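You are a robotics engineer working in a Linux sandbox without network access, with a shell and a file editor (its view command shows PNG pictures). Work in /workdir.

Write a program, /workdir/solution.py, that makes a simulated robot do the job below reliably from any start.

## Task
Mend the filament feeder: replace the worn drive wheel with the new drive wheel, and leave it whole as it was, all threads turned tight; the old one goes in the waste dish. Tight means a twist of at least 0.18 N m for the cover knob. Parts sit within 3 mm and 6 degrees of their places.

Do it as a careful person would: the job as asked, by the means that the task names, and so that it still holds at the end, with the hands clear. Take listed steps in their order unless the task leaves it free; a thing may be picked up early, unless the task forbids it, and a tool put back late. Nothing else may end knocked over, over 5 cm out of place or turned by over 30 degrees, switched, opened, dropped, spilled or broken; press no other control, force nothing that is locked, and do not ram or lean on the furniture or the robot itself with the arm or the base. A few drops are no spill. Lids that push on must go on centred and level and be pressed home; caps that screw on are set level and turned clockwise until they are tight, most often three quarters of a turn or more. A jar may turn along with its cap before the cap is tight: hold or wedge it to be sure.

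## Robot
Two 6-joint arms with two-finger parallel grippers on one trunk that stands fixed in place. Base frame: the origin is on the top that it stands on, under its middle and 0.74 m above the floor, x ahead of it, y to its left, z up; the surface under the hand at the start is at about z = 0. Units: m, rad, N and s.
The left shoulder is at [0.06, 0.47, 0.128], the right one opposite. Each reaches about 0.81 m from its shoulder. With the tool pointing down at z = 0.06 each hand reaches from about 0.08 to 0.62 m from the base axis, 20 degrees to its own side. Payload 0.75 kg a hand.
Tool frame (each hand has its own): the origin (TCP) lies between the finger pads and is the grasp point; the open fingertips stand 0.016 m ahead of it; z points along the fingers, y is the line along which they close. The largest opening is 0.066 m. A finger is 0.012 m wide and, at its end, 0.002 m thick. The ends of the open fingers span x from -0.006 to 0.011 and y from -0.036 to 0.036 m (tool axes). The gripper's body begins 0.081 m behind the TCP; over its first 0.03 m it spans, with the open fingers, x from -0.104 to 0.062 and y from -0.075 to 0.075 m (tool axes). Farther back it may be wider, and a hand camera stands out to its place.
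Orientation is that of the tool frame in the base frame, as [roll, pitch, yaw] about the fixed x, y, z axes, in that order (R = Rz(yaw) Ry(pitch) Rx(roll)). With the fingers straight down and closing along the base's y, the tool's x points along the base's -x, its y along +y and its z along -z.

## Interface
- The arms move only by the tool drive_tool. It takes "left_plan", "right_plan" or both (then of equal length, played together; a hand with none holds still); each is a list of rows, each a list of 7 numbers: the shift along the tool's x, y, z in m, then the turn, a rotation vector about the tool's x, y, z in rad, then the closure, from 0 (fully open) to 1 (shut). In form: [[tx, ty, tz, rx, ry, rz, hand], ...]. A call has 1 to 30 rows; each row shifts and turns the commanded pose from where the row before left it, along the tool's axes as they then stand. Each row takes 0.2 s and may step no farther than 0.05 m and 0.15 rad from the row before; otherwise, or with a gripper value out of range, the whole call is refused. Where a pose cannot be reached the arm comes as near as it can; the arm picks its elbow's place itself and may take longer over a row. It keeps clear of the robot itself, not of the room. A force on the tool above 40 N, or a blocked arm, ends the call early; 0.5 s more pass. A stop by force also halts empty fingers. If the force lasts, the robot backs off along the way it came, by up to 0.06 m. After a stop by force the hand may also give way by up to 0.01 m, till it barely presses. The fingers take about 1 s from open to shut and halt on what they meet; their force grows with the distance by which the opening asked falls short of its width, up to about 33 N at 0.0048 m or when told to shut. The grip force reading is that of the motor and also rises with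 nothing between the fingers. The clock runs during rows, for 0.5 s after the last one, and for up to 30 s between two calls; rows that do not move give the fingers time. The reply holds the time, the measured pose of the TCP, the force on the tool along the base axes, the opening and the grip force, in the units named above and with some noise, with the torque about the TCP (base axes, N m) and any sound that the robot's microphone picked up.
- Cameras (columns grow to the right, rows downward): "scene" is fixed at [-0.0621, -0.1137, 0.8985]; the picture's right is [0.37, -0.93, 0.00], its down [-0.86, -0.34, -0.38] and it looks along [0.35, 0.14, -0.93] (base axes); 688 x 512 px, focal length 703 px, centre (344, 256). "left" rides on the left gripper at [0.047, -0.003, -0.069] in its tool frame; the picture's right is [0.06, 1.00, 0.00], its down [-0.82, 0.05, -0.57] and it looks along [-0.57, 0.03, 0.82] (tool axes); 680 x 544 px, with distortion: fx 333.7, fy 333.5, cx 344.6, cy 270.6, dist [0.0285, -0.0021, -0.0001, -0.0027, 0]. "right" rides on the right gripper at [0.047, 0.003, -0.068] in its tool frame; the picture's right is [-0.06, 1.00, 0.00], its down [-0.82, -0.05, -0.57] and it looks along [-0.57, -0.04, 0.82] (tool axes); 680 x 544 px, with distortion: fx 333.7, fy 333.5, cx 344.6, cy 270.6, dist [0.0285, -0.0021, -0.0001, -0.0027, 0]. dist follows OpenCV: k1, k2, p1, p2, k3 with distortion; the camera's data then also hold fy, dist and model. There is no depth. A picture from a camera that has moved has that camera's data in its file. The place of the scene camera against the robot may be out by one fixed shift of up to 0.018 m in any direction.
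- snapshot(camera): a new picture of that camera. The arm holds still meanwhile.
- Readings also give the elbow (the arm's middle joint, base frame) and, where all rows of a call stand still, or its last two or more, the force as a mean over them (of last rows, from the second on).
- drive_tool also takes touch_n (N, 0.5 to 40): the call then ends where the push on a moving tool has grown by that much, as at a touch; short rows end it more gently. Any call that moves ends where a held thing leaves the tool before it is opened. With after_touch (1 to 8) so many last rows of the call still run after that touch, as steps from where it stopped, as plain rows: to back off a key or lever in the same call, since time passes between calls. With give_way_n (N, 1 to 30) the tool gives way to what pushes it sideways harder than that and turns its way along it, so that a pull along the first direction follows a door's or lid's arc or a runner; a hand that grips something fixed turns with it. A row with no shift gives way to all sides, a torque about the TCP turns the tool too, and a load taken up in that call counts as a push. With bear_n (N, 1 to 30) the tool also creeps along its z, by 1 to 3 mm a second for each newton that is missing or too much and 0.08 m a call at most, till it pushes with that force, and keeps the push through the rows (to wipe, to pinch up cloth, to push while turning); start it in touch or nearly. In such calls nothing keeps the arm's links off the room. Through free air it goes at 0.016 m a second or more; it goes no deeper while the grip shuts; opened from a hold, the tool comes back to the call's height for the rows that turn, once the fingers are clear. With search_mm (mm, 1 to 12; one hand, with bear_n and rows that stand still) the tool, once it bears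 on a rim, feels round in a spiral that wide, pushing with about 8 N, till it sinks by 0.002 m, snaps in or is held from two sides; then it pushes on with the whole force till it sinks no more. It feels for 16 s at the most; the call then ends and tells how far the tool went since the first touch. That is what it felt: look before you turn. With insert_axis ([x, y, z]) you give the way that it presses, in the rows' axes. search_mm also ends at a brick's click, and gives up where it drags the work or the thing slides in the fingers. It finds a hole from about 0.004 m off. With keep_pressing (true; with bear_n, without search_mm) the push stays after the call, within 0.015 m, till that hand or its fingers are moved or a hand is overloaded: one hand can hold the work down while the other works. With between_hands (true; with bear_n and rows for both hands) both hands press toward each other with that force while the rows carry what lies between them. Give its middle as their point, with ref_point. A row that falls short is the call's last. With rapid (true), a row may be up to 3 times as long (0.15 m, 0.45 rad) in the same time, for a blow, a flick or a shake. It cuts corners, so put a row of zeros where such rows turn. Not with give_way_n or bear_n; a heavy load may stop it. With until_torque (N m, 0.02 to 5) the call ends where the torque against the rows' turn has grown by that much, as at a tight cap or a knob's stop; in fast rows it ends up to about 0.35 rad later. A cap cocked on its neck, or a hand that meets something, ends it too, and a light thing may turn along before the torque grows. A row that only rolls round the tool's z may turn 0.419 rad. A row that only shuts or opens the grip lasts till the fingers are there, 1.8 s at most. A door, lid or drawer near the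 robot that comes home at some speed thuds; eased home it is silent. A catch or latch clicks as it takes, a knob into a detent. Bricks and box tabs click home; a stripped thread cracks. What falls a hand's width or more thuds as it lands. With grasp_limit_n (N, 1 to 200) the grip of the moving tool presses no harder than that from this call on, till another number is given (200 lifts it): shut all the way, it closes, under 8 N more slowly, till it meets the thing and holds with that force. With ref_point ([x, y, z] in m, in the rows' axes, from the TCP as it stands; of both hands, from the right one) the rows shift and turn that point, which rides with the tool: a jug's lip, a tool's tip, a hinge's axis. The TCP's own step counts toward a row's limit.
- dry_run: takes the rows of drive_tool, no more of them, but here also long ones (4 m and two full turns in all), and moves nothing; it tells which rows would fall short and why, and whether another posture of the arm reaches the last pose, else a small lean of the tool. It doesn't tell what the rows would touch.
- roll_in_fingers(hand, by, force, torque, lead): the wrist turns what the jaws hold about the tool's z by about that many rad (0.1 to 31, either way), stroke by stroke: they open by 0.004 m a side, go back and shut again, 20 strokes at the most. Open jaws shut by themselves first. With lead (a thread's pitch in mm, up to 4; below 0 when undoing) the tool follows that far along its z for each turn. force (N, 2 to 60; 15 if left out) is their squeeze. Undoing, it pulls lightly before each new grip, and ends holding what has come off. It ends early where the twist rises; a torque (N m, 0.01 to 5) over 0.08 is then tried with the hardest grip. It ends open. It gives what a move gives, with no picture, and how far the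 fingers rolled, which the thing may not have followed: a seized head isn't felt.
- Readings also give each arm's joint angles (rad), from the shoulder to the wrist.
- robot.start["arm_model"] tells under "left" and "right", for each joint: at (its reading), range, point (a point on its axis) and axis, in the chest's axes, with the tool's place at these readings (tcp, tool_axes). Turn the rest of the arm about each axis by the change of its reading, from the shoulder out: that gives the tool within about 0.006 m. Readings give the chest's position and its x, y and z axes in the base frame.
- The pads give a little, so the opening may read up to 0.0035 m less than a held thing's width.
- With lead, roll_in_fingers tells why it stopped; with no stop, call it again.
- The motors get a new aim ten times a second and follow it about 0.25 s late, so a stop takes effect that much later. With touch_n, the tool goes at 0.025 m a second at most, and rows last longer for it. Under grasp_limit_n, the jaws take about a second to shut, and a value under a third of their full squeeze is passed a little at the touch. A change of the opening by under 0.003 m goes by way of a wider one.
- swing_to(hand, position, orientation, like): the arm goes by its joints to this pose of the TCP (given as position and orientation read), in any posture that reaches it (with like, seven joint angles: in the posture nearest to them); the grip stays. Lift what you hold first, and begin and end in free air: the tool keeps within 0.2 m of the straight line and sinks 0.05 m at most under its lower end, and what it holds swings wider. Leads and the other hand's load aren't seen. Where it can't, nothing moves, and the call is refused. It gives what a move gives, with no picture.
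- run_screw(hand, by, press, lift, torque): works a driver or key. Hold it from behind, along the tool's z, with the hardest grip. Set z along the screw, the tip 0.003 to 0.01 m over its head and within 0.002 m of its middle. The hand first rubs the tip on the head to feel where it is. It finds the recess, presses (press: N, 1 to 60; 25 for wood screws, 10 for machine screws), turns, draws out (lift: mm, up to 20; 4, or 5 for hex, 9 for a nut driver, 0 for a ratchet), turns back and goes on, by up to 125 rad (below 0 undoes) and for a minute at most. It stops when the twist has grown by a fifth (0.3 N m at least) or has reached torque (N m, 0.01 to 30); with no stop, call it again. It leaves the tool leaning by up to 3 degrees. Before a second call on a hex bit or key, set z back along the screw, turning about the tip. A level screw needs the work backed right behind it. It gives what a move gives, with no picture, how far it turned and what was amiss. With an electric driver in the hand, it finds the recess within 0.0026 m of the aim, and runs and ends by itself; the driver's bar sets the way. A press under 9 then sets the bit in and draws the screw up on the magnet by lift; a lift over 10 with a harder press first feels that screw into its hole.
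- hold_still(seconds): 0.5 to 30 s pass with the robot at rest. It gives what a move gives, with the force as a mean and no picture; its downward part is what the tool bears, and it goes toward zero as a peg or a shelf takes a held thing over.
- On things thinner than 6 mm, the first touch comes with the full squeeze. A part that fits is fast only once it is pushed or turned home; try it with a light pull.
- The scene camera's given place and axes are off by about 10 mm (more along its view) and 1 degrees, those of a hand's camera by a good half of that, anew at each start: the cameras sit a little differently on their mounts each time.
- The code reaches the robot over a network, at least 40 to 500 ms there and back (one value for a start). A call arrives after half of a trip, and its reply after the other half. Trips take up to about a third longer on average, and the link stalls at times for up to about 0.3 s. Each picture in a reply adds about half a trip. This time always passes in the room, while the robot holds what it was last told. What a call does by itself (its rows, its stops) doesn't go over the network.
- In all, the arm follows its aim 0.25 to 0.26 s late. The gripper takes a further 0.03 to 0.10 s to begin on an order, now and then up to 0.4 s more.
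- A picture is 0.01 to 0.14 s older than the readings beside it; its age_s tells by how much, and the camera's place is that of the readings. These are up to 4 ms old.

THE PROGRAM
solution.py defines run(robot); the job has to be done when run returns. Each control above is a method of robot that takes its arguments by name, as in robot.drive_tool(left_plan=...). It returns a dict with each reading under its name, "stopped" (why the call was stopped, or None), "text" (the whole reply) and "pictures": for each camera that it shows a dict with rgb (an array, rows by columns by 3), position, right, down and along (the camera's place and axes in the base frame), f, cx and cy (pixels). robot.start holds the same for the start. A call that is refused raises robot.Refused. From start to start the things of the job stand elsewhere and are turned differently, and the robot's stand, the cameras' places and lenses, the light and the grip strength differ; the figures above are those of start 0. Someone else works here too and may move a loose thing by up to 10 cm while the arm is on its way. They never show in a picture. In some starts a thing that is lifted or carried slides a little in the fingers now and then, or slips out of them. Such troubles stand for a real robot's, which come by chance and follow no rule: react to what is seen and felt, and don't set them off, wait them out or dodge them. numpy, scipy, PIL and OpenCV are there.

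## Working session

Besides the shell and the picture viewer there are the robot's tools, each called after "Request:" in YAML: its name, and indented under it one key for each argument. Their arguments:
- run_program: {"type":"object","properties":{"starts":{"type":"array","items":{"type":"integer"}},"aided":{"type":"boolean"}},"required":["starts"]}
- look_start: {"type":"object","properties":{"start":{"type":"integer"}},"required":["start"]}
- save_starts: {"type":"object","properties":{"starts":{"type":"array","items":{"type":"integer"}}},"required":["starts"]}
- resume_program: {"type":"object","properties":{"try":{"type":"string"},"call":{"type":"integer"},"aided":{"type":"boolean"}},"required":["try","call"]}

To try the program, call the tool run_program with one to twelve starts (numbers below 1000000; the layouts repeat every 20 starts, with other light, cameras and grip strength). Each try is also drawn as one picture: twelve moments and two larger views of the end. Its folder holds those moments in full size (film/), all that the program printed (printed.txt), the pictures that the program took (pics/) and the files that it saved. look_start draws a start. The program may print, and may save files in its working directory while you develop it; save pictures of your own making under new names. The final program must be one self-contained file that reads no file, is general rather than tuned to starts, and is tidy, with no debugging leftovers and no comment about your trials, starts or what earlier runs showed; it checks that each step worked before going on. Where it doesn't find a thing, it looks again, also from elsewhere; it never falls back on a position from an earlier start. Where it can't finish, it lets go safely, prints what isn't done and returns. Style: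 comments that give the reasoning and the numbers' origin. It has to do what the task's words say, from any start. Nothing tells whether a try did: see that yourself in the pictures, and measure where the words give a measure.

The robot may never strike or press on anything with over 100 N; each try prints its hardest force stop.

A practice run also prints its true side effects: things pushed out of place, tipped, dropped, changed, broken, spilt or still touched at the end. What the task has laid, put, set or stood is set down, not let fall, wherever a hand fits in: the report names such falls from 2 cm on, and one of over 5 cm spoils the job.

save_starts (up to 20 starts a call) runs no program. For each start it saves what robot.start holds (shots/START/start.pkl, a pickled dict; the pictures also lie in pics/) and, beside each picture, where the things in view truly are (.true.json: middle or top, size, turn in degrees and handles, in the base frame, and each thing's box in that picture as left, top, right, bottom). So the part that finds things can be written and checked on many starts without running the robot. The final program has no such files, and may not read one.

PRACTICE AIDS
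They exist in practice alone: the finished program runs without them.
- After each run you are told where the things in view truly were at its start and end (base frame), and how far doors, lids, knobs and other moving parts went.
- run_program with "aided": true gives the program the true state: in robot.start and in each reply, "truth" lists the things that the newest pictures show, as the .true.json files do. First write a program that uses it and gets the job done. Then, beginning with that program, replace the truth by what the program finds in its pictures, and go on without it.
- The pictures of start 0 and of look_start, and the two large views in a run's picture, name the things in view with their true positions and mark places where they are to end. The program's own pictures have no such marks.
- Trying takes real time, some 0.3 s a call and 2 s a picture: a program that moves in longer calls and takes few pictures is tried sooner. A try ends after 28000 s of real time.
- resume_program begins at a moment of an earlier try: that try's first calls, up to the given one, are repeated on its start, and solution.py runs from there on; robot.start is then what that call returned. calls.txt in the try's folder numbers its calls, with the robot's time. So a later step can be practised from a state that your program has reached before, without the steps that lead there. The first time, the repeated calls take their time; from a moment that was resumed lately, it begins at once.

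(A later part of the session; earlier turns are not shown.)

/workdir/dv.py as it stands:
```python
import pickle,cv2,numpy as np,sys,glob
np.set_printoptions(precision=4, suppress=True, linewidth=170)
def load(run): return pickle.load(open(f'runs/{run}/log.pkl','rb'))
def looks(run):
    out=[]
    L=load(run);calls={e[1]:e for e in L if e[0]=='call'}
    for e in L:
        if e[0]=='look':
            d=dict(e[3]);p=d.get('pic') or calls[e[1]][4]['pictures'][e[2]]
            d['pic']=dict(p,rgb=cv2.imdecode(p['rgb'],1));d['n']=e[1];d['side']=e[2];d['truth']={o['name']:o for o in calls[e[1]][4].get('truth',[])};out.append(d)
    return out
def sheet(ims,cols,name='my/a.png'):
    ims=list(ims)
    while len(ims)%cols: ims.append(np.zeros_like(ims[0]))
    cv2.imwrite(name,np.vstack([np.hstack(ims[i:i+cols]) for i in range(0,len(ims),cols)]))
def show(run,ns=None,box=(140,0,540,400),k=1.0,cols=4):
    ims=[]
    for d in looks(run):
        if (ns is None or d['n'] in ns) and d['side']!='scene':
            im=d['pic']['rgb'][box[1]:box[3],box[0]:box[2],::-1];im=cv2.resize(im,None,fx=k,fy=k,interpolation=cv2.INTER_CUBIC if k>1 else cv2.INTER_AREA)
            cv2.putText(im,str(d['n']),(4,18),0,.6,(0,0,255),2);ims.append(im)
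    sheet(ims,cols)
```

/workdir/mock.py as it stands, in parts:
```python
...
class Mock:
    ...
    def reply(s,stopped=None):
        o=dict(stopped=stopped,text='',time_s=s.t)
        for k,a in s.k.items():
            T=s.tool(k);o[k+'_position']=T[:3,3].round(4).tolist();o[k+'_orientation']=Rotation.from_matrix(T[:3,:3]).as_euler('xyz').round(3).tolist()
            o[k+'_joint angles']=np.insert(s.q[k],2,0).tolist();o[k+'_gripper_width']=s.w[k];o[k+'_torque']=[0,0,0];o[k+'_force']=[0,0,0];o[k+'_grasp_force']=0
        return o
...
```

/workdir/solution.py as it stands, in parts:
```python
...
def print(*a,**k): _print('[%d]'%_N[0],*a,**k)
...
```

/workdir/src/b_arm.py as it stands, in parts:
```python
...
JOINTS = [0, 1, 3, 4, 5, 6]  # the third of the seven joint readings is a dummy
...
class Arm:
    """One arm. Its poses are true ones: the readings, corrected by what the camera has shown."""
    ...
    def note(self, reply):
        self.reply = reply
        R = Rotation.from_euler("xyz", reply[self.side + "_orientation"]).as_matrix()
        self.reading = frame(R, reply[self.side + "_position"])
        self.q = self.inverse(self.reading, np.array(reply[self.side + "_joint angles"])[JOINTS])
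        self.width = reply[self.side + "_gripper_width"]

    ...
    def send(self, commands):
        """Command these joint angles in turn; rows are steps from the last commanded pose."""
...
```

```bash
cd /workdir; grep -n "" runs/013_start0/printed.txt | sed -n '/STEP new wheel on the table/,/stroke 2 /p' | cut -c1-170 | cut -d: -f2-
```

```text
[203] STEP new wheel on the table
[207]   sight new wheel 0.92 [-1.4657  1.4629 -0.382   0.1138  0.0461  1.7001]
[212]   sight new wheel 0.95 [ 0.1723 -1.0597  3.3106 -0.199   0.1755 -0.2617]
[214]   sight new wheel 0.96 [ 0.1905  0.1537  0.0551 -0.169  -0.0118  0.1995]
[216]   sight new wheel 0.95 [-0.0336  0.0459 -0.292  -0.1179 -0.0851 -0.3038]
[217]   grasp miss [ 1.5811 -2.5994  2.8667 -0.2965 -0.0977 -0.0872]
[219]   width 0.0163
[219] STEP new wheel in the hand
[223]   in hand new wheel 0.95 [-0.7106 -0.0645  1.4908  0.6824  1.0022  0.1349]
[223]   feeder True 0.81 [ 2.1558 -8.4483  2.8263 -0.0593  0.2749  4.1882]
[223]   offset 0.03 [ 8.0878 22.4929] [4.6867 6.5914]
[225]   in hand new wheel 0.94 [ 0.2895  0.0119 -0.1264  0.0049  0.7791  0.1342]
[225]   feeder True 0.83 [-0.3158  0.188  -0.4041  0.0787  0.0327 -0.0536]
[225]   offset 0.018 [ 1.8489 16.2492] [0.9338 1.5958]
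[227]   in hand new wheel 0.95 [-0.2889 -0.0335  0.3638  0.1037 -0.1009  0.1098]
[227]   feeder False 0.84 [ 0.0583 -0.0186  0.0394 -0.0284 -0.0056  0.04  ]
[227]   offset 0.011 [ 2.0791 13.0263] [-0.7238 -1.9491]
[229]   in hand new wheel 0.96 [ 0.1728  0.0567 -0.1462 -0.2233  0.2749  0.1534]
[229]   feeder False 0.82 [-0.2362  0.019   0.1442  0.0074  0.0346  0.0753]
[229]   offset 0.007 [1.422  8.2236] [-1.0941 -0.9083]
[231]   in hand new wheel 0.95 [ 0.0696  0.0092  0.0212 -0.0314  0.3472  0.069 ]
[231]   feeder False 0.85 [-0.0132 -0.3366 -0.0511 -0.0154 -0.0078 -0.0903]
[231]   offset 0.004 [0.8577 5.9584] [-0.7284 -0.4529]
[233]   in hand new wheel 0.94 [ 0.0842 -0.0015 -0.0791 -0.0194  0.1736  0.1052]
[233]   feeder False 0.82 [ 0.0135 -0.0893  0.2134 -0.0238  0.0288  0.0174]
[233]   offset 0.002 [2.7693 4.272 ] [-2.3472 -1.4697]
[235]   in hand new wheel 0.95 [-0.1473 -0.0336  0.0615  0.1802 -0.527   0.0912]
[235]   feeder False 0.81 [ 0.0118  0.2747 -0.3889 -0.0044  0.0163 -0.0082]
[235]   offset 0.012 [ 0.4782 13.9979] [-0.4424 -0.1815]
[237]   in hand new wheel 0.96 [-0.0786  0.0069  0.2698  0.0001  0.4026  0.0928]
[237]   feeder False 0.84 [ 0.0281  0.0015  0.1927 -0.0396 -0.0186  0.0057]
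[237]   offset 0.008 [0.8762 5.2582] [-0.72   -0.4993]
[239]   in hand new wheel 0.96 [ 0.1104  0.0319 -0.3192 -0.2526 -0.3838  0.0528]
[239]   feeder False 0.83 [-0.0708 -0.2147  0.0585  0.0089  0.0108  0.0481]
[239]   offset 0.005 [0.3713 7.7951] [0.3709 0.0179]
[248]   lowered True [0.1276 1.5699]
[249]   in hand new wheel 0.92 [-0.0129  0.0196 -0.4211  0.3406 -0.764   0.0247]
[249]   feeder False 0.79 [ 0.0678  0.3787  0.3073  0.0063  0.0098 -0.0664]
[249]   seen [0.3079 1.6841]
[250]   pressed [ 0.6    -0.3    -1.4    -7.2594 -3.5463 -0.1164] [-1.9, 3.8, 16.1]
[251]   in hand new wheel 0.84 [-0.2656 -0.0971  0.2133  0.5083 -0.5275  0.0022]
[251]   feeder False 0.81 [ 0.191  -0.1711 -0.0467  0.018   0.0136 -0.0382]
[251]   home [-0.3616 -0.8304  0.154 ]
[254]   feeder False 0.84 [ 0.0635 -0.0728 -0.1882  0.0012  0.0489 -0.0683]
[256]   feeder False 0.86 [-0.3696  0.1023 -0.5355 -0.0108 -0.0493  0.0025]
[256] STEP cover on the table
[259]   sight cover 0.98 [-1.3939 -0.8105  0.2307 -0.4646 -0.0942 -0.057 ]
[263]   sight cover 0.89 [ 0.0798 -0.3387  0.8013  0.1855  0.1589  0.1493]
[265]   sight cover 0.87 [ 0.1411  0.14    0.3028  0.26    0.1779 -0.0247]
[267]   sight cover 0.90 [-0.075   0.1473 -0.1242  0.2079  0.1768 -0.1011]
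[268]   grasp miss [-0.0361 -0.4622 -0.3627 -0.1706  0.2888  0.1614]
[270]   width 0.0513
[270] STEP cover in the hand
[274]   in hand cover 0.97 [-0.0589 -0.1072  0.2251  0.1615  0.1713  0.1256]
[274]   feeder False 0.82 [ 0.0587 -0.3157 -0.361   0.007  -0.0147  0.3612]
[274]   offset 0.03 [ 2.9044 32.5079] [-2.6626 -0.2471]
[276]   in hand cover 0.96 [ 0.0005  0.0046  0.0006  0.0697  0.0096 -0.006 ]
[276]   feeder False 0.84 [ 0.0115  0.1379  0.5416 -0.0112  0.0047 -0.1643]
[276]   offset 0.018 [ 2.0962 17.4732] [-0.2286  1.8897]
[278]   in hand cover 0.96 [-0.0122  0.0061  0.0397 -0.0496 -0.0436  0.0083]
[278]   feeder False 0.86 [ 0.1069 -0.252   0.1283 -0.0017 -0.0153 -0.1339]
[278]   offset 0.011 [ 1.4696 10.5972] [ 1.1813 -0.871 ]
[280]   in hand cover 0.97 [ 0.0088 -0.0039 -0.0199 -0.005   0.0216 -0.0113]
[280]   feeder False 0.88 [ 0.0124  0.127  -0.2219 -0.0275  0.0002  0.0932]
[280]   offset 0.007 [0.4699 5.5434] [-0.3135 -0.2602]
[282]   in hand cover 0.97 [-0.009  -0.0012  0.0153 -0.0184 -0.0156  0.0024]
[282]   feeder False 0.83 [ 0.0022 -0.0511  0.0108 -0.0106 -0.0142 -0.0538]
[282]   offset 0.004 [0.9502 3.1187] [0.2406 0.8201]
[284]   in hand cover 0.97 [ 0.0068 -0.0029 -0.0071 -0.0486 -0.009  -0.0008]
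[284]   feeder False 0.92 [-0.1683  0.2217 -0.257  -0.0126  0.0036  0.0154]
[284]   offset 0.002 [0.2668 2.2794] [-0.0287  0.1691]
[294]   lowered True [0.1698 0.5741]
[295]   in hand cover 0.92 [0.0041 0.0032 0.0418 0.0812 0.2075 0.0221]
[295]   feeder False 0.90 [-0.3254  0.1434  0.8374  0.0094  0.0429 -0.4325]
[295]   seen [ 0.3818 -0.3051]
[296]   pressed [ 0.1    -0.2     0.     -1.1257 -1.6538  0.0132] [0.0, 2.0, 11.9]
[297]   in hand cover 0.92 [ 0.0155 -0.0015 -0.0227 -0.0034  0.076  -0.0142]
[297]   feeder False 0.93 [ 0.0169  0.0631  0.1844  0.0276  0.0265 -0.0196]
[297]   home [-0.0524 -0.4254 -0.4687]
[300]   feeder False 0.75 [ 0.3     0.298  -0.7696 -0.1109  0.043   0.2586]
[302]   feeder False 0.79 [-0.0792 -0.2865 -0.215  -0.1578 -0.0369  0.0658]
[302] STEP knob on the table
[305]   sight knob 0.96 [-0.6764  1.063   1.7598 -0.0089 -0.0491 17.9872]
[309]   sight knob 0.98 [ 1.0568 -0.7204 -1.1048 -0.1025  0.1088 -0.3336]
[311]   sight knob 0.97 [-0.3822  0.0452 -0.319  -0.0074  0.1134  0.13  ]
[313]   sight knob 0.93 [ 0.1    -0.6039  0.1209 -0.1155  0.1625 -0.1742]
[314]   grasp miss [-0.578   0.0985 -0.3985  0.0142  0.0521  0.342 ]
[316]   width 0.0251
[316] STEP knob in the hand
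[320]   in hand knob 0.98 [ 0.2934 -0.0315  0.7527  0.2953 -0.3491  0.0435]
[320]   feeder True 0.85 [-2.1036 -0.9828  0.5226 -0.4088  0.6232  0.3949]
[320]   offset 0.03 [ 0.7375 30.8848] [ 0.6445 -0.3586]
[322]   in hand knob 0.97 [ 0.0432  0.0101 -0.0415 -0.076   0.0608 -0.0573]
[322]   feeder True 0.81 [ 0.5962 -0.3475  0.2151 -0.0615 -0.0457 -0.09  ]
[322]   offset 0.018 [ 0.768  18.1744] [ 0.656  -0.3994]
[324]   in hand knob 0.99 [ 0.1226  0.033  -0.1256 -0.1665  0.1999  0.0407]
[324]   feeder False 0.80 [ 0.2561 -0.4217  0.8405 -0.0201  0.0019 -0.1541]
[324]   offset 0.011 [ 2.1973 11.7598] [-0.4135 -2.1581]
[326]   in hand knob 0.98 [ 0.0464  0.0032 -0.0668  0.0345  0.038  -0.0485]
[326]   feeder False 0.82 [-0.3558  0.44   -0.74   -0.0092  0.0196 -0.0437]
[326]   offset 0.007 [0.4665 7.1686] [-0.2452  0.3969]
[328]   in hand knob 0.98 [ 0.0196  0.0145 -0.0276 -0.0494 -0.0029  0.1098]
[328]   feeder False 0.84 [-0.0475 -0.1754 -0.0443  0.0166  0.0048 -0.0076]
[328]   offset 0.004 [0.4723 4.9407] [-0.2658  0.3904]
[334]   lowered True [0.7772 5.6409]
[335]   in hand knob 0.99 [ 0.0512  0.0731 -0.1164 -0.5491  0.0629 -0.0412]
[335]   feeder False 0.84 [ 0.1092  0.0252 -0.1266 -0.0093  0.036   0.0044]
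[335]   seen [0.6826 5.8835]
[341]   feeder False 0.85 [-0.1885 -0.1087 -0.0699  0.005  -0.0034 -0.0768]
[341]   knob 1.00 [-0.591  -0.5246  5.5387] 16.794053919895298
[341]   centred [ 0.2042 -0.4842 -0.6109 -0.3924 -0.2914 -0.0006]
[343] stroke 0 True 0.0251 [  -0.5       0.1       0.1       0.7424   -1.1731 -178.2415] [-0.01, 0.16, 0.08]
[346]   feeder False 0.87 [ 0.0063  0.1159 -0.0467  0.0178  0.0546  0.0009]
[346]   knob 0.99 [-0.5706 -0.4407  5.0394] 17.474269825960967
[347]   centred [-0.1837 -0.8739  0.7351  0.1044  0.0072  0.285 ]
[349] stroke 1 True 0.0251 [   0.5       0.6      -0.5      -0.0662    0.519  -178.5339] [0.26, 0.16, 0.07]
[352]   feeder False 0.87 [ 0.0824  0.2451  0.0239  0.0107  0.0108 -0.2275]
[352]   knob 1.00 [-0.5712 -0.4188  4.5189] 17.892894512031035
[354]   centred [-0.1361 -0.0358 -1.5684  0.3405  0.2056  0.3416]
[356] stroke 2 True 0.0251 [  -0.4      -0.1      -0.4      -0.8408    1.0977 -178.7003] [0.07, -0.03, 0.04]
```

View /workdir/runs/013_start0/film.png

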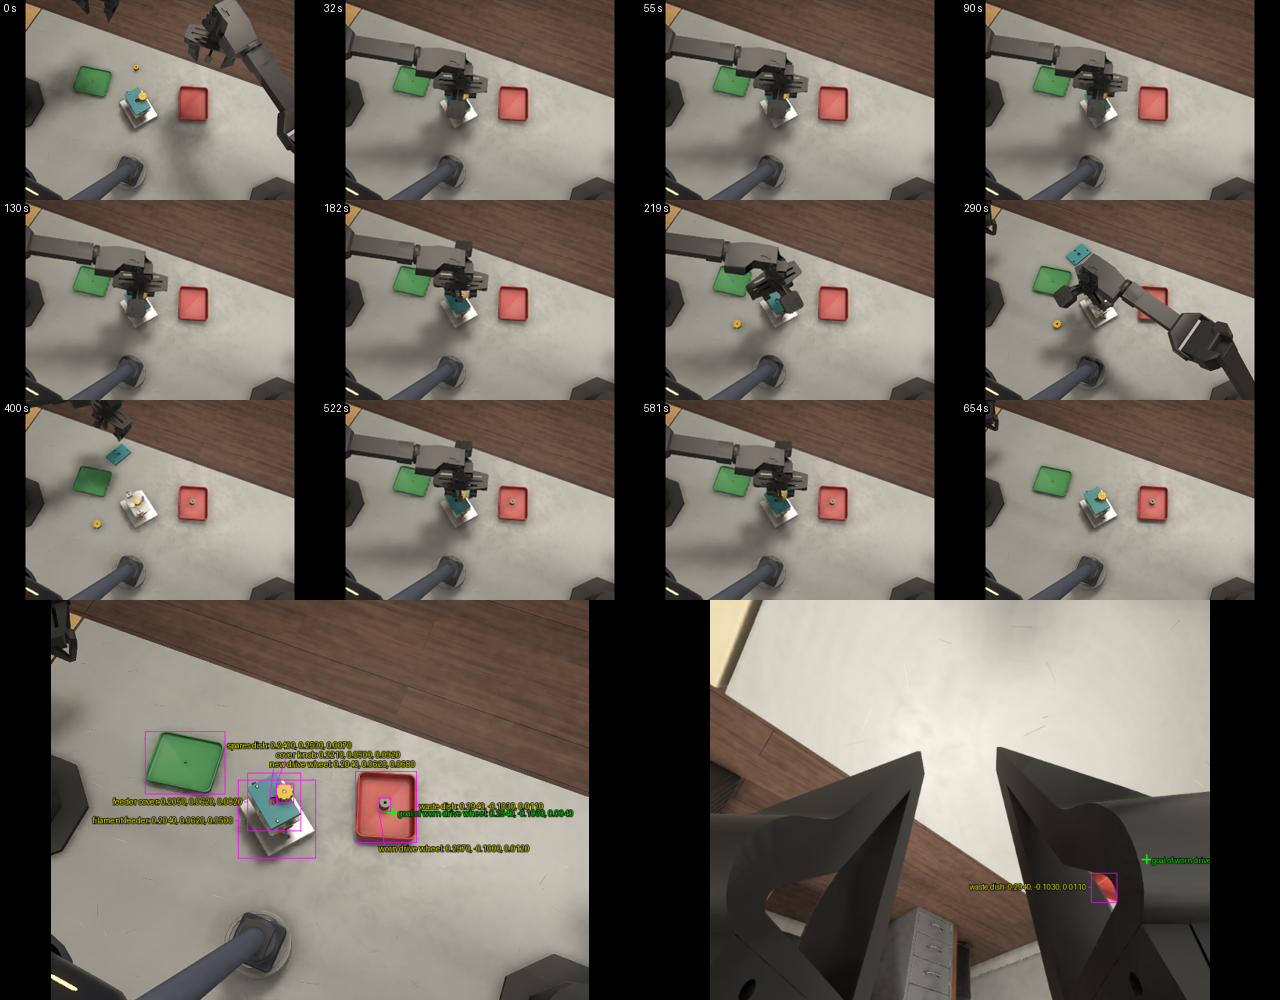

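```bash
cd /workdir && cat t8.py; grep -n "offset\|STEP" runs/013_start5/printed.txt | tail -26 | cut -c1-120;  grep -n "offset\|STEP\|lowered\|seen\|home" runs/013_start2/printed.txt | tail -62 | cut -c1-120
```

```text
from tv import *
run,side=sys.argv[1],sys.argv[2];L=load(run)
class R: start=dict(L[0][1],pictures={k:dict(p,rgb=cv2.imdecode(p['rgb'],1)) for k,p in L[0][1]['pictures'].items()})
a=Arm(R,side);T=a.reading.copy();c=a.q.copy();np.set_printoptions(precision=1,suppress=True,linewidth=200,floatmode='fixed',sign=' ')
rng=[tuple(map(int,r.split('-'))) for r in sys.argv[3:]]
for e in L:
    if e[0]=='call' and e[2]=='drive_tool' and side+'_plan' in e[3]:
        q0,c0,p0=a.q.copy(),c.copy(),a.reading[:3,3].copy();a.note(e[4])
        for r in e[3][side+'_plan']:T=T@twist(np.array(r[:6]));c=a.inverse(T,c)
        if any(lo<=e[1]<=hi for lo,hi in rng):
            f=lambda x:' '.join('%6.1f'%v for v in np.clip(x*1000,-999,999))
            print('%3d'%e[1],'dq',f(a.q-q0),'| c-q',f(c-a.q),'| dp',f(a.reading[:3,3]-p0),'w%.0f'%(a.width*1000))
90:[162] STEP worn wheel on the feeder
106:[181] STEP worn wheel in the hand
110:[199] STEP new wheel on the table
117:[215] STEP new wheel in the hand
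121:[219]   offset 0.03 [ 6.4635 31.7526] [-6.3733  1.0761]
124:[221]   offset 0.018 [ 2.0217 20.1971] [1.6364 1.1872]
127:[223]   offset 0.011 [ 3.8261 12.5932] [3.5497 1.4278]
130:[225]   offset 0.007 [3.5976 8.8623] [3.2676 1.5052]
133:[227]   offset 0.004 [3.6816 4.1221] [2.2404 2.9215]
136:[229]   offset 0.002 [4.444  3.5097] [3.8177 2.2747]
139:[231]   offset 0.012 [ 3.1829 12.4914] [2.4449 2.0379]
142:[233]   offset 0.008 [3.1743 2.9247] [2.9942 1.0542]
145:[235]   offset 0.005 [4.124  1.1674] [ 4.1088 -0.3537]
148:[237]   offset 0.002 [3.3288 1.2357] [2.5067 2.1902]
151:[239]   offset 0.012 [4.8838 6.7534] [ 4.8799 -0.196 ]
154:[241]   offset 0.008 [6.2317 2.92  ] [ 5.5543 -2.8255]
157:[243]   offset 0.005 [5.0192 1.4924] [ 4.7041 -1.7505]
160:[245]   offset 0.002 [3.0387 1.3204] [3.003  0.4642]
163:[247]   offset 0.012 [5.0464 9.7887] [ 4.9737 -0.8533]
166:[249]   offset 0.008 [3.4745 9.5894] [2.3666 2.5438]
169:[251]   offset 0.005 [3.4521 6.4004] [1.9482 2.8498]
172:[253]   offset 0.002 [4.3643 2.411 ] [3.6348 2.4157]
175:[255]   offset 0.012 [ 3.9113 11.3375] [3.562  1.6157]
178:[257]   offset 0.008 [2.9572 7.0165] [2.7542 1.0769]
181:[259]   offset 0.005 [3.1826 6.7487] [2.9916 1.0858]
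184:[261]   offset 0.002 [3.1455 6.1279] [2.1785 2.2691]
5:[7] STEP knob on the feeder
67:[97] STEP knob in the hand
71:[113] STEP cover on the feeder
86:[131] STEP cover in the hand
90:[147] STEP worn wheel on the feeder
105:[165] STEP worn wheel in the hand
109:[183] STEP new wheel on the table
116:[198] STEP new wheel in the hand
119:[204]   offset 0.03 [ 1.2592 27.1793] [0.3703 1.2035]
122:[206]   offset 0.018 [ 3.2668 22.3908] [-2.8464  1.603 ]
125:[208]   offset 0.011 [ 0.8807 15.0738] [-0.8713 -0.1288]
128:[210]   offset 0.007 [0.3082 8.5726] [-0.0791  0.2979]
131:[212]   offset 0.004 [0.9599 6.5568] [-0.9535 -0.1112]
134:[214]   offset 0.002 [0.6922 3.2545] [-0.6213  0.3052]
135:[223]   lowered True [0.6296 1.2634]
138:[224]   seen [0.6017 1.3093]
142:[226]   home [-0.6921 -0.2738  0.8499]
145:[231] STEP cover on the table
152:[247] STEP cover in the hand
155:[251]   offset 0.03 [ 2.4308 32.0243] [-1.1878  1.6443]
158:[253]   offset 0.018 [ 0.8219 15.6225] [-0.221   0.6606]
161:[255]   offset 0.011 [ 0.7053 11.7512] [-0.2582 -0.372 ]
164:[257]   offset 0.007 [1.1933 5.2826] [-0.4841 -0.8591]
167:[259]   offset 0.004 [0.7881 5.5852] [-0.5795 -0.5066]
170:[261]   offset 0.002 [0.7694 3.1775] [0.6934 0.2023]
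171:[264]   lowered True [ 0.8076 20.2755]
174:[265]   seen [ 0.6766 20.0835]
177:[267]   offset 0.012 [ 0.2839 15.5933] [ 0.0049 -0.2415]
180:[269]   offset 0.008 [0.7432 9.1982] [-0.6381  0.2533]
183:[271]   offset 0.005 [0.7698 4.7842] [-0.6049 -0.1806]
186:[273]   offset 0.002 [ 0.9961 -1.3023] [-0.9128 -0.2211]
187:[282]   lowered True [ 0.5366 -0.508 ]
190:[283]   seen [ 1.0222 -0.3068]
194:[285]   home [ 0.4906 -0.7374 -0.3462]
197:[290] STEP knob on the table
204:[304] STEP knob in the hand
207:[309]   offset 0.03 [ 2.8956 31.7174] [-0.1652  2.8909]
210:[311]   offset 0.018 [ 2.3689 17.5817] [-0.2224  2.3585]
213:[313]   offset 0.011 [ 1.977  10.4124] [-0.5547  1.8976]
216:[315]   offset 0.007 [1.8694 7.1568] [-1.1959  1.4368]
219:[317]   offset 0.004 [1.6772 3.7604] [0.1739 1.6682]
222:[319]   offset 0.002 [1.586  3.3306] [-0.5459  1.489 ]
225:[321]   offset 0.012 [ 2.2479 13.7959] [0.8381 2.0858]
228:[323]   offset 0.008 [1.4384 7.9675] [-0.3846  1.3861]
231:[325]   offset 0.005 [1.6357 5.5279] [-0.5872  1.5267]
234:[327]   offset 0.002 [2.0814 1.2267] [0.1262 2.0776]
237:[329]   offset 0.012 [ 2.01   12.9082] [-1.1964  1.6152]
240:[331]   offset 0.008 [1.7189 7.4315] [-0.2259  1.704 ]
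243:[333]   offset 0.005 [2.2552 5.2719] [-0.0222  2.2551]
246:[335]   offset 0.002 [1.7283 1.0221] [-0.6355  1.6072]
249:[337]   offset 0.012 [ 1.3118 13.2718] [0.1343 1.3049]
252:[339]   offset 0.008 [1.5377 9.7959] [0.2665 1.5144]
255:[341]   offset 0.005 [1.4979 3.9989] [-0.5543  1.3916]
258:[343]   offset 0.002 [2.0217 2.3222] [-0.1543  2.0158]
261:[345]   offset 0.012 [ 2.0625 12.002 ] [-0.0885  2.0606]
264:[347]   offset 0.008 [1.5147 7.391 ] [-1.009   1.1297]
267:[349]   offset 0.005 [1.547  7.0223] [0.7593 1.3479]
270:[351]   offset 0.002 [1.3205 2.3898] [-0.7972  1.0527]
```

```bash
cd /workdir && python3 t8.py 013_start5 left 214-261; python3 -c "
from dv import *
show('013_start10',[202,206],box=(0,0,680,544),cols=2)"
```

```text
(no output)
```

View /workdir/my/a.png

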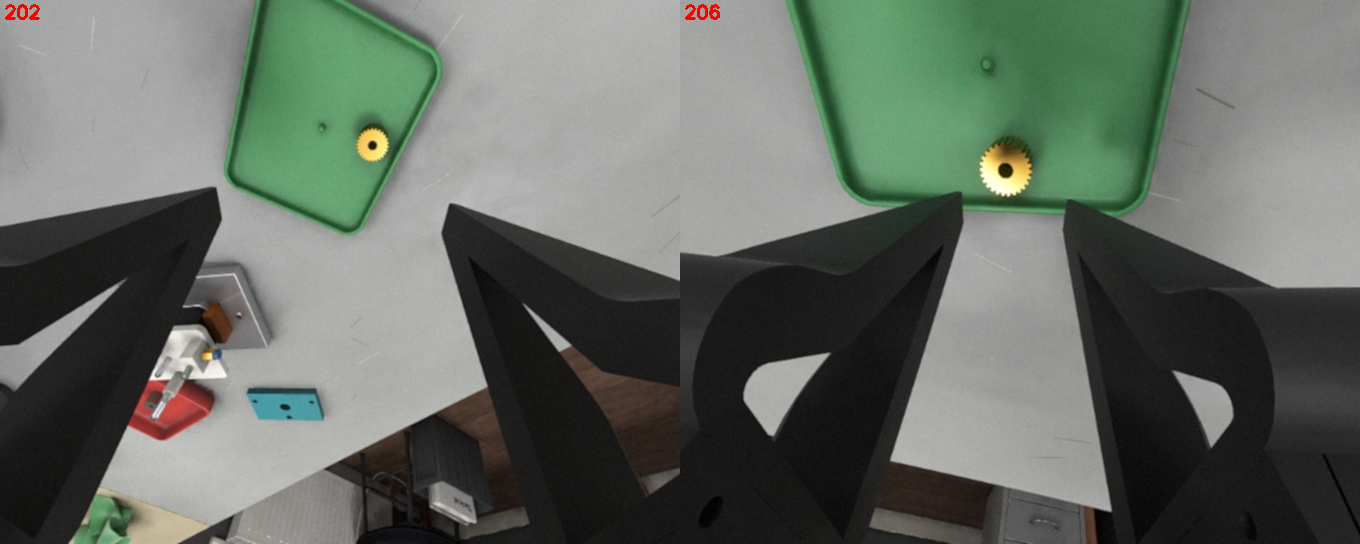

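```bash
cd /workdir && python3 t8.py 013_start5 right 214-261; echo; python3 t8.py 013_start2 right 305-351
```

```text
215 dq    1.0    2.2   -1.1    0.1    1.6    1.0 | c-q    5.7   11.4   -0.7    2.6    0.9    3.0 | dp   -0.6    0.0   -0.9 w16
216 dq   -0.0  -40.0 -349.7    0.3  380.4    9.2 | c-q    2.5   22.5  -32.7    2.4   14.2    4.2 | dp   -1.1   -2.1  126.2 w16
217 dq  228.6 -289.3  490.0  -33.2 -207.3  999.0 | c-q    0.5  -31.7    7.2    6.1    2.1   -4.0 | dp -123.1  -15.3    3.5 w16
218 dq   -8.5    6.9   67.1   -2.6  -51.3  -15.8 | c-q   -4.0   15.8   -2.7    8.3    7.6   -4.0 | dp    3.5   -5.3  -23.4 w16
220 dq  -14.6   -9.7   52.8    0.6  -42.7   33.8 | c-q   -7.4  -26.6   -3.1    9.6    7.5   -7.0 | dp    5.7   -5.6  -11.0 w16
222 dq   -6.8    8.6   11.0    6.8  -11.1  -15.7 | c-q   -6.6   16.6   -5.3    8.4    7.7   -7.7 | dp    1.7   -1.0   -7.4 w16
224 dq   -2.9   14.2  -10.8    7.4    9.8    0.8 | c-q   -6.2   13.4  -14.8    9.0    8.9   -6.0 | dp    0.1    0.6   -3.6 w16
226 dq   -0.1    1.2   11.7    1.0  -21.4   -0.2 | c-q    2.0   -6.9    2.1    2.6    2.8    0.8 | dp    0.2    1.3   -4.1 w16
228 dq    2.2   -1.4    5.4   -9.2   -0.1    3.6 | c-q    3.6   -4.4    2.1    1.4    5.8    2.3 | dp    0.4   -1.5   -0.9 w16
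230 dq    4.1    0.6  -30.0   -2.8   32.2    4.3 | c-q    0.2  -28.2   -3.9    5.7    6.4   -1.4 | dp   -1.1    1.4    8.6 w16
232 dq   -0.4   -5.4   40.8    1.0  -41.8   -0.1 | c-q    2.1  -34.1    6.5    3.5   -0.5   -5.2 | dp   -0.5   -1.8   -9.5 w16
234 dq   -0.1    7.4   -6.8   -2.0   14.2   -0.1 | c-q    0.8   18.6  -25.9    8.0   20.2   -5.1 | dp    0.1   -1.3   -1.5 w16
236 dq   -0.1    2.2   -3.7    2.2   -9.0   -0.2 | c-q    0.5   -7.9   -4.9    6.0    2.2   -5.0 | dp    0.3    2.7   -0.1 w16
238 dq   -3.1   -0.6  -16.8    2.3   35.6   -0.0 | c-q   -3.7   -4.8  -24.7   10.0   19.8   -5.2 | dp    0.3   -3.0    5.4 w16
240 dq   -1.9   10.0   -3.1    8.4   12.4   -4.5 | c-q   -3.7   11.1  -18.4    7.6   15.5  -10.5 | dp   -1.2   -1.6   -3.7 w16
242 dq   -1.8    6.4   -5.9    4.5    0.2   -6.4 | c-q    0.6    9.0  -12.7    4.7    4.3   -5.6 | dp    0.3    1.3   -1.4 w16
244 dq    0.0    0.3   -1.0    1.3  -11.4   -0.9 | c-q    3.7   -9.9   -5.4    2.2    7.5    4.0 | dp    0.4    2.5    0.0 w16
246 dq    3.4   -8.4  -12.2  -12.9   25.6    6.9 | c-q    4.2  -31.8   -9.6    5.2    5.9    1.2 | dp    0.4   -2.1    7.8 w16
248 dq    0.8   -6.2    9.0    2.0  -27.9    1.2 | c-q   -1.8  -33.6   11.5    9.5   -6.5   -2.5 | dp    0.1    3.5    0.1 w16
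250 dq   -0.4   -0.3   10.8    0.2  -16.4   -0.3 | c-q   -0.7  -14.1    7.0    8.7   -4.5   -0.9 | dp    0.3    0.5   -3.1 w16
252 dq    1.2  -11.8   32.6   -7.8  -32.4    2.8 | c-q    6.7  -30.4    3.9   -0.1   -0.0    7.2 | dp    0.5   -1.8   -3.9 w16
254 dq    3.9   -0.9  -28.8   -4.8   39.4    4.1 | c-q    4.5  -10.5  -11.3    3.7    7.7    5.5 | dp   -1.0   -0.3    9.0 w16
256 dq   -2.6   -2.2   18.0    8.2  -21.6   -3.6 | c-q   -3.8   -9.2   -5.9    9.2    8.1   -4.4 | dp   -0.4   -0.1   -4.3 w16
258 dq    1.0   -0.1    0.5   -3.1    0.2    1.5 | c-q    3.6  -11.4    0.3    3.0   -2.3    4.7 | dp    0.1   -0.2   -0.1 w16
260 dq    1.0    1.0    1.0   -1.6   -6.8    1.4 | c-q    4.1  -12.6    9.5    1.1   -7.4    5.0 | dp    0.1    1.1   -0.8 w16

305 dq    0.1 -210.7 -224.8    1.2  429.9   -1.0 | c-q   -2.7  -20.3   -8.9   14.6    0.7   -7.7 | dp   -0.2   -1.1  132.8 w26
306 dq -260.5  391.9 -514.3    2.6  128.7 -999.0 | c-q   -3.8    6.2   -7.3    5.8    2.7   -5.0 | dp  128.3   88.3   -7.1 w26
307 dq   -0.6    1.5   -2.3   -0.0    0.8   -3.6 | c-q   -3.2    4.7   -4.9    5.8    1.9   -1.5 | dp    0.4    0.3    0.0 w26
308 dq    0.2  -17.1    6.7   -1.4   -4.7    5.4 | c-q   -1.4  -30.1    9.6    4.1   -6.4    2.6 | dp   -0.2   -1.0    5.9 w26
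310 dq   -3.5   16.6   22.5    8.2  -27.7  -13.8 | c-q   -5.1    4.0   14.0    6.9   -9.7   -4.6 | dp    0.1    0.3  -14.3 w26
312 dq   -0.1    2.9   19.2    0.0  -22.1   -0.3 | c-q   -5.8    4.8   11.4   10.3   -7.7  -10.5 | dp   -0.1   -0.4   -7.0 w26
314 dq   -2.3   -0.5   13.0    2.1  -12.6  -10.8 | c-q   -3.2  -14.4    9.9    8.8  -10.5    0.2 | dp    0.3   -1.0   -3.6 w26
316 dq    0.5    2.2    7.8    0.5  -17.1    5.3 | c-q   -0.9    7.9    3.4    6.0   -0.3    5.9 | dp    0.2    1.4   -3.3 w26
318 dq   -1.6    6.7   -8.1    1.9   13.5   -2.0 | c-q    1.1    4.7   -5.6    4.6   -0.1    4.7 | dp    0.1   -0.7   -0.7 w26
320 dq    1.3  -11.1  -19.0   -1.9   19.0    1.9 | c-q    1.1  -30.4   -3.2    5.9    1.8    1.1 | dp    0.2    1.1   10.7 w26
322 dq   -1.0    6.9    8.9    1.7   -6.8    3.5 | c-q   -3.9    5.8   11.7    7.2   -7.1   -0.8 | dp   -0.2   -0.9   -5.8 w26
324 dq   -0.1    0.3    8.0    0.9   -9.6   -0.3 | c-q   -0.7  -13.5   13.4    6.3  -10.7   -3.5 | dp   -0.2   -0.1   -2.5 w26
326 dq    2.2    2.5   11.1   -1.3  -17.5   -0.7 | c-q    0.7    7.9    7.1    6.1   -1.7   -2.4 | dp   -0.5    0.8   -4.4 w26
328 dq   -1.1   -3.8  -33.5   -1.2   49.6    2.5 | c-q   -5.0  -32.9   -0.7    7.0   -5.5    0.5 | dp    0.2   -1.4   11.6 w26
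330 dq   -2.0   -1.5   20.1    4.3  -29.0   -3.0 | c-q   -4.8  -10.8    7.3    6.3   -7.3   -4.0 | dp    0.3    0.6   -5.2 w26
332 dq    2.6   -0.9   10.0   -2.5  -14.9    3.0 | c-q   -0.9  -11.4    5.0    5.4   -2.1   -0.2 | dp   -0.5    0.6   -2.5 w26
334 dq    0.1    9.4   -0.8   -2.2    2.8    0.5 | c-q   -3.3    4.4   -0.1    5.8   -1.9   -4.5 | dp    0.2   -0.5   -4.1 w26
336 dq   -1.8  -10.7  -24.7   -0.5   30.3   -1.5 | c-q   -5.4  -30.5   -7.5    7.5    4.8   -3.9 | dp    1.0    0.0   12.2 w26
338 dq    0.6   -1.2   12.4    1.7  -16.4    0.1 | c-q   -6.4  -10.4    9.8    8.7   -5.4   -5.2 | dp   -0.5    0.3   -3.1 w26
340 dq   -0.4    7.5    8.4    0.6   -8.9   -0.6 | c-q   -4.7    4.4   10.7    8.1   -6.4   -4.6 | dp   -0.1   -0.4   -5.9 w26
342 dq    1.8    2.9    2.2    0.0   -5.2    3.7 | c-q    0.9    4.9    9.7    2.8   -4.8   -1.0 | dp   -0.6    0.7   -2.0 w26
344 dq   -0.4   -7.0  -22.4   -2.1   29.5    0.3 | c-q   -2.2  -33.0   -2.8    6.3    2.5   -4.4 | dp    0.5   -0.3    9.8 w26
346 dq   -2.0   -0.8   16.6    2.1  -15.9   -2.6 | c-q   -5.0  -13.2    6.1    7.7   -3.3   -6.2 | dp    0.1   -1.2   -4.5 w26
348 dq    0.9    0.4    0.8   -1.7  -10.1    1.2 | c-q    0.8    9.7   -0.9    6.6    2.7   -4.7 | dp    0.6    1.7   -0.4 w26
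350 dq   -0.5    6.5    5.4    1.0    0.2   -0.8 | c-q   -1.6    6.0    5.7    7.5   -0.4   -5.2 | dp   -0.5   -1.4   -4.6 w26
```

```bash
cd /workdir && python3 -c "
from dv import *
L=load('013_start5')
for e in L:
    if e[0]=='call' and e[1] in (220,221): print(e[1],e[2],[k for k in e[4]],e[4].get('right_position'),e[4].get('right_joint angles'),e[4].get('right_orientation'))
"; sed -n 218,224p runs/013_start5/calls.txt | cut -c1-200
cat src/a_base.py src/b_arm.py src/c_things.py > solution.py; cat >> solution.py <<'EOF'
import pickle
def run(robot):
    np.set_printoptions(precision=1,suppress=True,linewidth=200,floatmode='fixed',sign=' ')
    L=pickle.load(open('/workdir/runs/013_start5/log.pkl','rb'))
    class R:
        start=dict(L[0][1],pictures={k:dict(p,rgb=cv2.imdecode(p['rgb'],1)) for k,p in L[0][1]['pictures'].items()})
        drive_tool=robot.drive_tool;snapshot=robot.snapshot
    a=Arm(R,'right');a.closure=1.0;a.note(robot.start)
    a.send([a.q]);out=[]
    q0=a.q.copy();c=a.q.copy()
    for j,st,n in((3,.001,10),(4,.0015,10),(0,.001,10),(2,.002,10),(5,.001,10),(1,-.004,12)):
        print('joint',j)
        for s in [1]*n+[-1]*(2*n if j!=1 else n+6)+[1]*(n if j!=1 else 0):
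            c=c.copy();c[j]+=s*st;a.send([c]);out.append((j,c-q0,a.q-q0))
            print((c-q0)[j].round(4)*1000,(a.q-q0)*1000,a.reply['right_joint angles'][JOINTS[j]])
    pickle.dump(out,open('steps.pkl','wb'))
EOF
```

```text
220 drive_tool ['stopped', 'text', 'time_s', 'left_position', 'left_orientation', 'left_force', 'left_torque', 'left_gripper_width', 'left_grasp_force', 'left_joint angles', 'left_elbow', 'right_position', 'right_orientation', 'right_force', 'right_torque', 'right_gripper_width', 'right_grasp_force', 'right_joint angles', 'right_elbow', "right joints allow a turn about the tool's z of", 'chest position', 'chest axes', 'truth', 'pictures'] [0.1806, -0.006, 0.1269] [1.321, 0.461, 0.0, 1.257, -0.01, 1.445, 0.52] [-3.122, -0.012, -2.34]
221 snapshot ['stopped', 'text', 'taken', 'truth', 'pictures'] None None None
218 296.2 s drive_tool
219 296.3 s snapshot
220 298.8 s drive_tool
221 298.8 s snapshot
222 300.5 s drive_tool
223 300.5 s snapshot
224 302.2 s drive_tool
```

Request:
resume_program:
  try: "013_start5"
  call: 220

```text
start 5: the program ran to its end; ended at 522 s after 231 calls; force stops 0; side effects: fd wheel is still touched; picture: runs/014_start5/film.png
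truly, at the start (base frame, m): filament feeder middle [0.173, 0.004, 0.05], turned -46.0 degrees; new drive wheel middle [0.289, 0.028, 0.008], turned -51.0 degrees; feeder cover middle [0.172, 0.003, 0.082], turned -46.0 degrees; cover knob middle [0.158, -0.01, 0.092], turned -46.0 degrees; worn drive wheel middle [0.173, 0.004, 0.068], turned -46.0 degrees; waste top [0.226, 0.223, 0.004], turned -111.0 degrees; waste dish middle [0.226, 0.223, 0.011], turned -111.0 degrees; spares dish middle [0.197, -0.247, 0.007], turned -53.0 degrees; cloth tray middle [0.388, 0.675, 0.013], turned -90.0 degrees
truly, at the end (base frame, m): filament feeder middle [0.172, 0.002, 0.05], turned -43.0 degrees; new drive wheel middle [0.177, 0.0, 0.109], turned -118.0 degrees; feeder cover middle [0.109, -0.127, 0.004], turned 132.0 degrees; cover knob middle [0.237, -0.132, 0.007], turned 52.0 degrees; worn drive wheel middle [0.233, 0.225, 0.012], turned 49.0 degrees; waste top [0.226, 0.222, 0.004], turned -111.0 degrees; waste dish middle [0.226, 0.222, 0.011], turned -111.0 degrees; cloth tray middle [0.388, 0.675, 0.013], turned -90.0 degrees; spares dish middle [0.197, -0.247, 0.007], turned -53.0 degrees; green wiping cloth middle [0.106, 0.682, 0.023], its own corners [[0.067, 0.787, 0.002], [0.071, 0.699, 0.001], [0.171, 0.603, 0.001], [0.078, 0.728, 0.024]], 18% lying open
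-3.3   5.1   3.5  -2.4] 0.52
-1.0 [ -7.7 -21.6  -3.3   5.1   3.5  -2.4] 0.52
-2.0 [ -7.7 -21.2  -4.1   5.1   4.0  -2.3] 0.52
-3.0 [ -7.7 -20.4  -5.1   6.5   4.5 -10.6] 0.511
-4.0 [ -6.6 -22.4  -2.0   4.5  -0.1  -9.2] 0.511
-5.0 [ -6.9 -22.0  -2.2   5.0   0.6  -9.5] 0.511
-6.0 [ -6.9 -22.0  -2.2   5.0   0.6  -9.5] 0.511
-7.0 [ -6.9 -22.0  -2.2   5.0   0.6  -9.5] 0.511
-8.0 [ -6.9 -22.0  -1.9   5.0   0.3  -9.5] 0.511
-9.0 [ -7.2 -22.0  -1.3   5.5   0.5  -8.9] 0.511
-10.0 [ -7.0 -22.0  -0.9   5.5   0.1  -8.7] 0.511
-9.0 [ -7.0 -22.4  -0.3   5.5  -0.1  -8.7] 0.511
-8.0 [ -7.0 -22.4  -0.3   5.5  -0.1  -8.7] 0.511
-7.0 [ -7.0 -22.4  -0.3   5.5  -0.1  -8.7] 0.511
-6.0 [ -7.3 -22.7   0.1   5.5  -0.2  -9.0] 0.511
-5.0 [ -7.3 -22.7  -0.1   5.5   0.1  -9.0] 0.511
-4.0 [ -7.2 -22.0  -1.5   5.5   0.8  -8.9] 0.511
-3.0 [ -7.2 -22.1  -1.8   5.5   1.1  -8.9] 0.511
-2.0 [ -7.9 -22.5  -1.5   7.2   0.2  -9.8] 0.511
-1.0 [ -7.8 -22.2  -2.3   7.2   0.8  -9.7] 0.511
0.0 [ -7.8 -22.2  -2.3   7.2   0.8  -9.7] 0.511
joint 1
-4.0 [ -7.5 -21.7  -3.4   6.5   4.1  -9.3] 0.436
-8.0 [ -7.7 -21.7  -7.1   6.2  11.4  -9.5] 0.436
-12.0 [ -7.6 -21.6  -9.0   6.2  13.1  -9.5] 0.436
-16.0 [ -7.5 -22.2  -7.9   6.3   4.7  -9.3] 0.436
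-20.0 [ -7.6 -22.6  -7.3   6.3   4.5  -9.4] 0.436
-24.0 [ -7.9 -23.3  -3.9   6.3   1.7  -9.7] 0.436
-28.0 [ -8.1 -24.2  -3.8   6.3   2.5  -9.9] 0.435
-32.0 [ -7.8 -30.7  -0.7   7.1   0.9  -9.7] 0.429
-36.0 [ -7.7 -32.2   0.4   6.6   0.4  -9.6] 0.428
-40.0 [ -7.5 -37.2  -1.1   6.4   2.4  -9.3] 0.422
-44.0 [ -8.8 -43.1   0.8   7.4   0.2 -10.9] 0.417
-48.0 [ -8.3 -42.9  -1.0   6.7   4.4 -10.2] 0.415
-44.0 [ -8.3 -42.8  -3.1   7.5   5.9  -9.4] 0.415
-40.0 [ -7.8 -44.1  -1.4   6.3  -0.8  -9.7] 0.415
-36.0 [ -8.1 -44.3  -2.3   2.4   3.8 -10.5] 0.415
-32.0 [ -7.8 -44.7  -2.7   1.8   3.7  -5.2] 0.415
-28.0 [ -8.2 -44.1  -4.0   4.6   5.2  -6.0] 0.414
-24.0 [ -8.2 -43.8  -4.9   4.6   5.7  -5.9] 0.414
-20.0 [ -7.2 -42.5  -7.1   3.0   1.9  -4.8] 0.414
-16.0 [ -7.1 -43.4  -4.3   2.1   0.5  -4.5] 0.414
-12.0 [ -7.5 -44.4  -2.2   2.8   4.7  -5.0] 0.415
-8.0 [ -7.4 -44.0  -2.8   2.8   4.9  -4.9] 0.415
-4.0 [ -5.9 -38.6  -3.4   0.3   3.8  -3.1] 0.421
0.0 [ -6.5 -39.1   3.2   2.0  -3.2  -3.8] 0.421
4.0 [ -6.6 -32.3   2.8   1.7   4.2  -3.9] 0.428
8.0 [ -6.2 -31.4   1.5   0.2   2.1  -3.3] 0.428
12.0 [ -5.9 -28.7   1.7   0.2  -0.9  -2.9] 0.429
16.0 [ -6.3 -21.2   2.6   0.8   2.0  -3.4] 0.438
20.0 [ -6.5 -19.4   1.9   1.8   2.5  -3.7] 0.44
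24.0 [ -6.2 -14.2   4.8   0.7  -1.4  -3.2] 0.445
```

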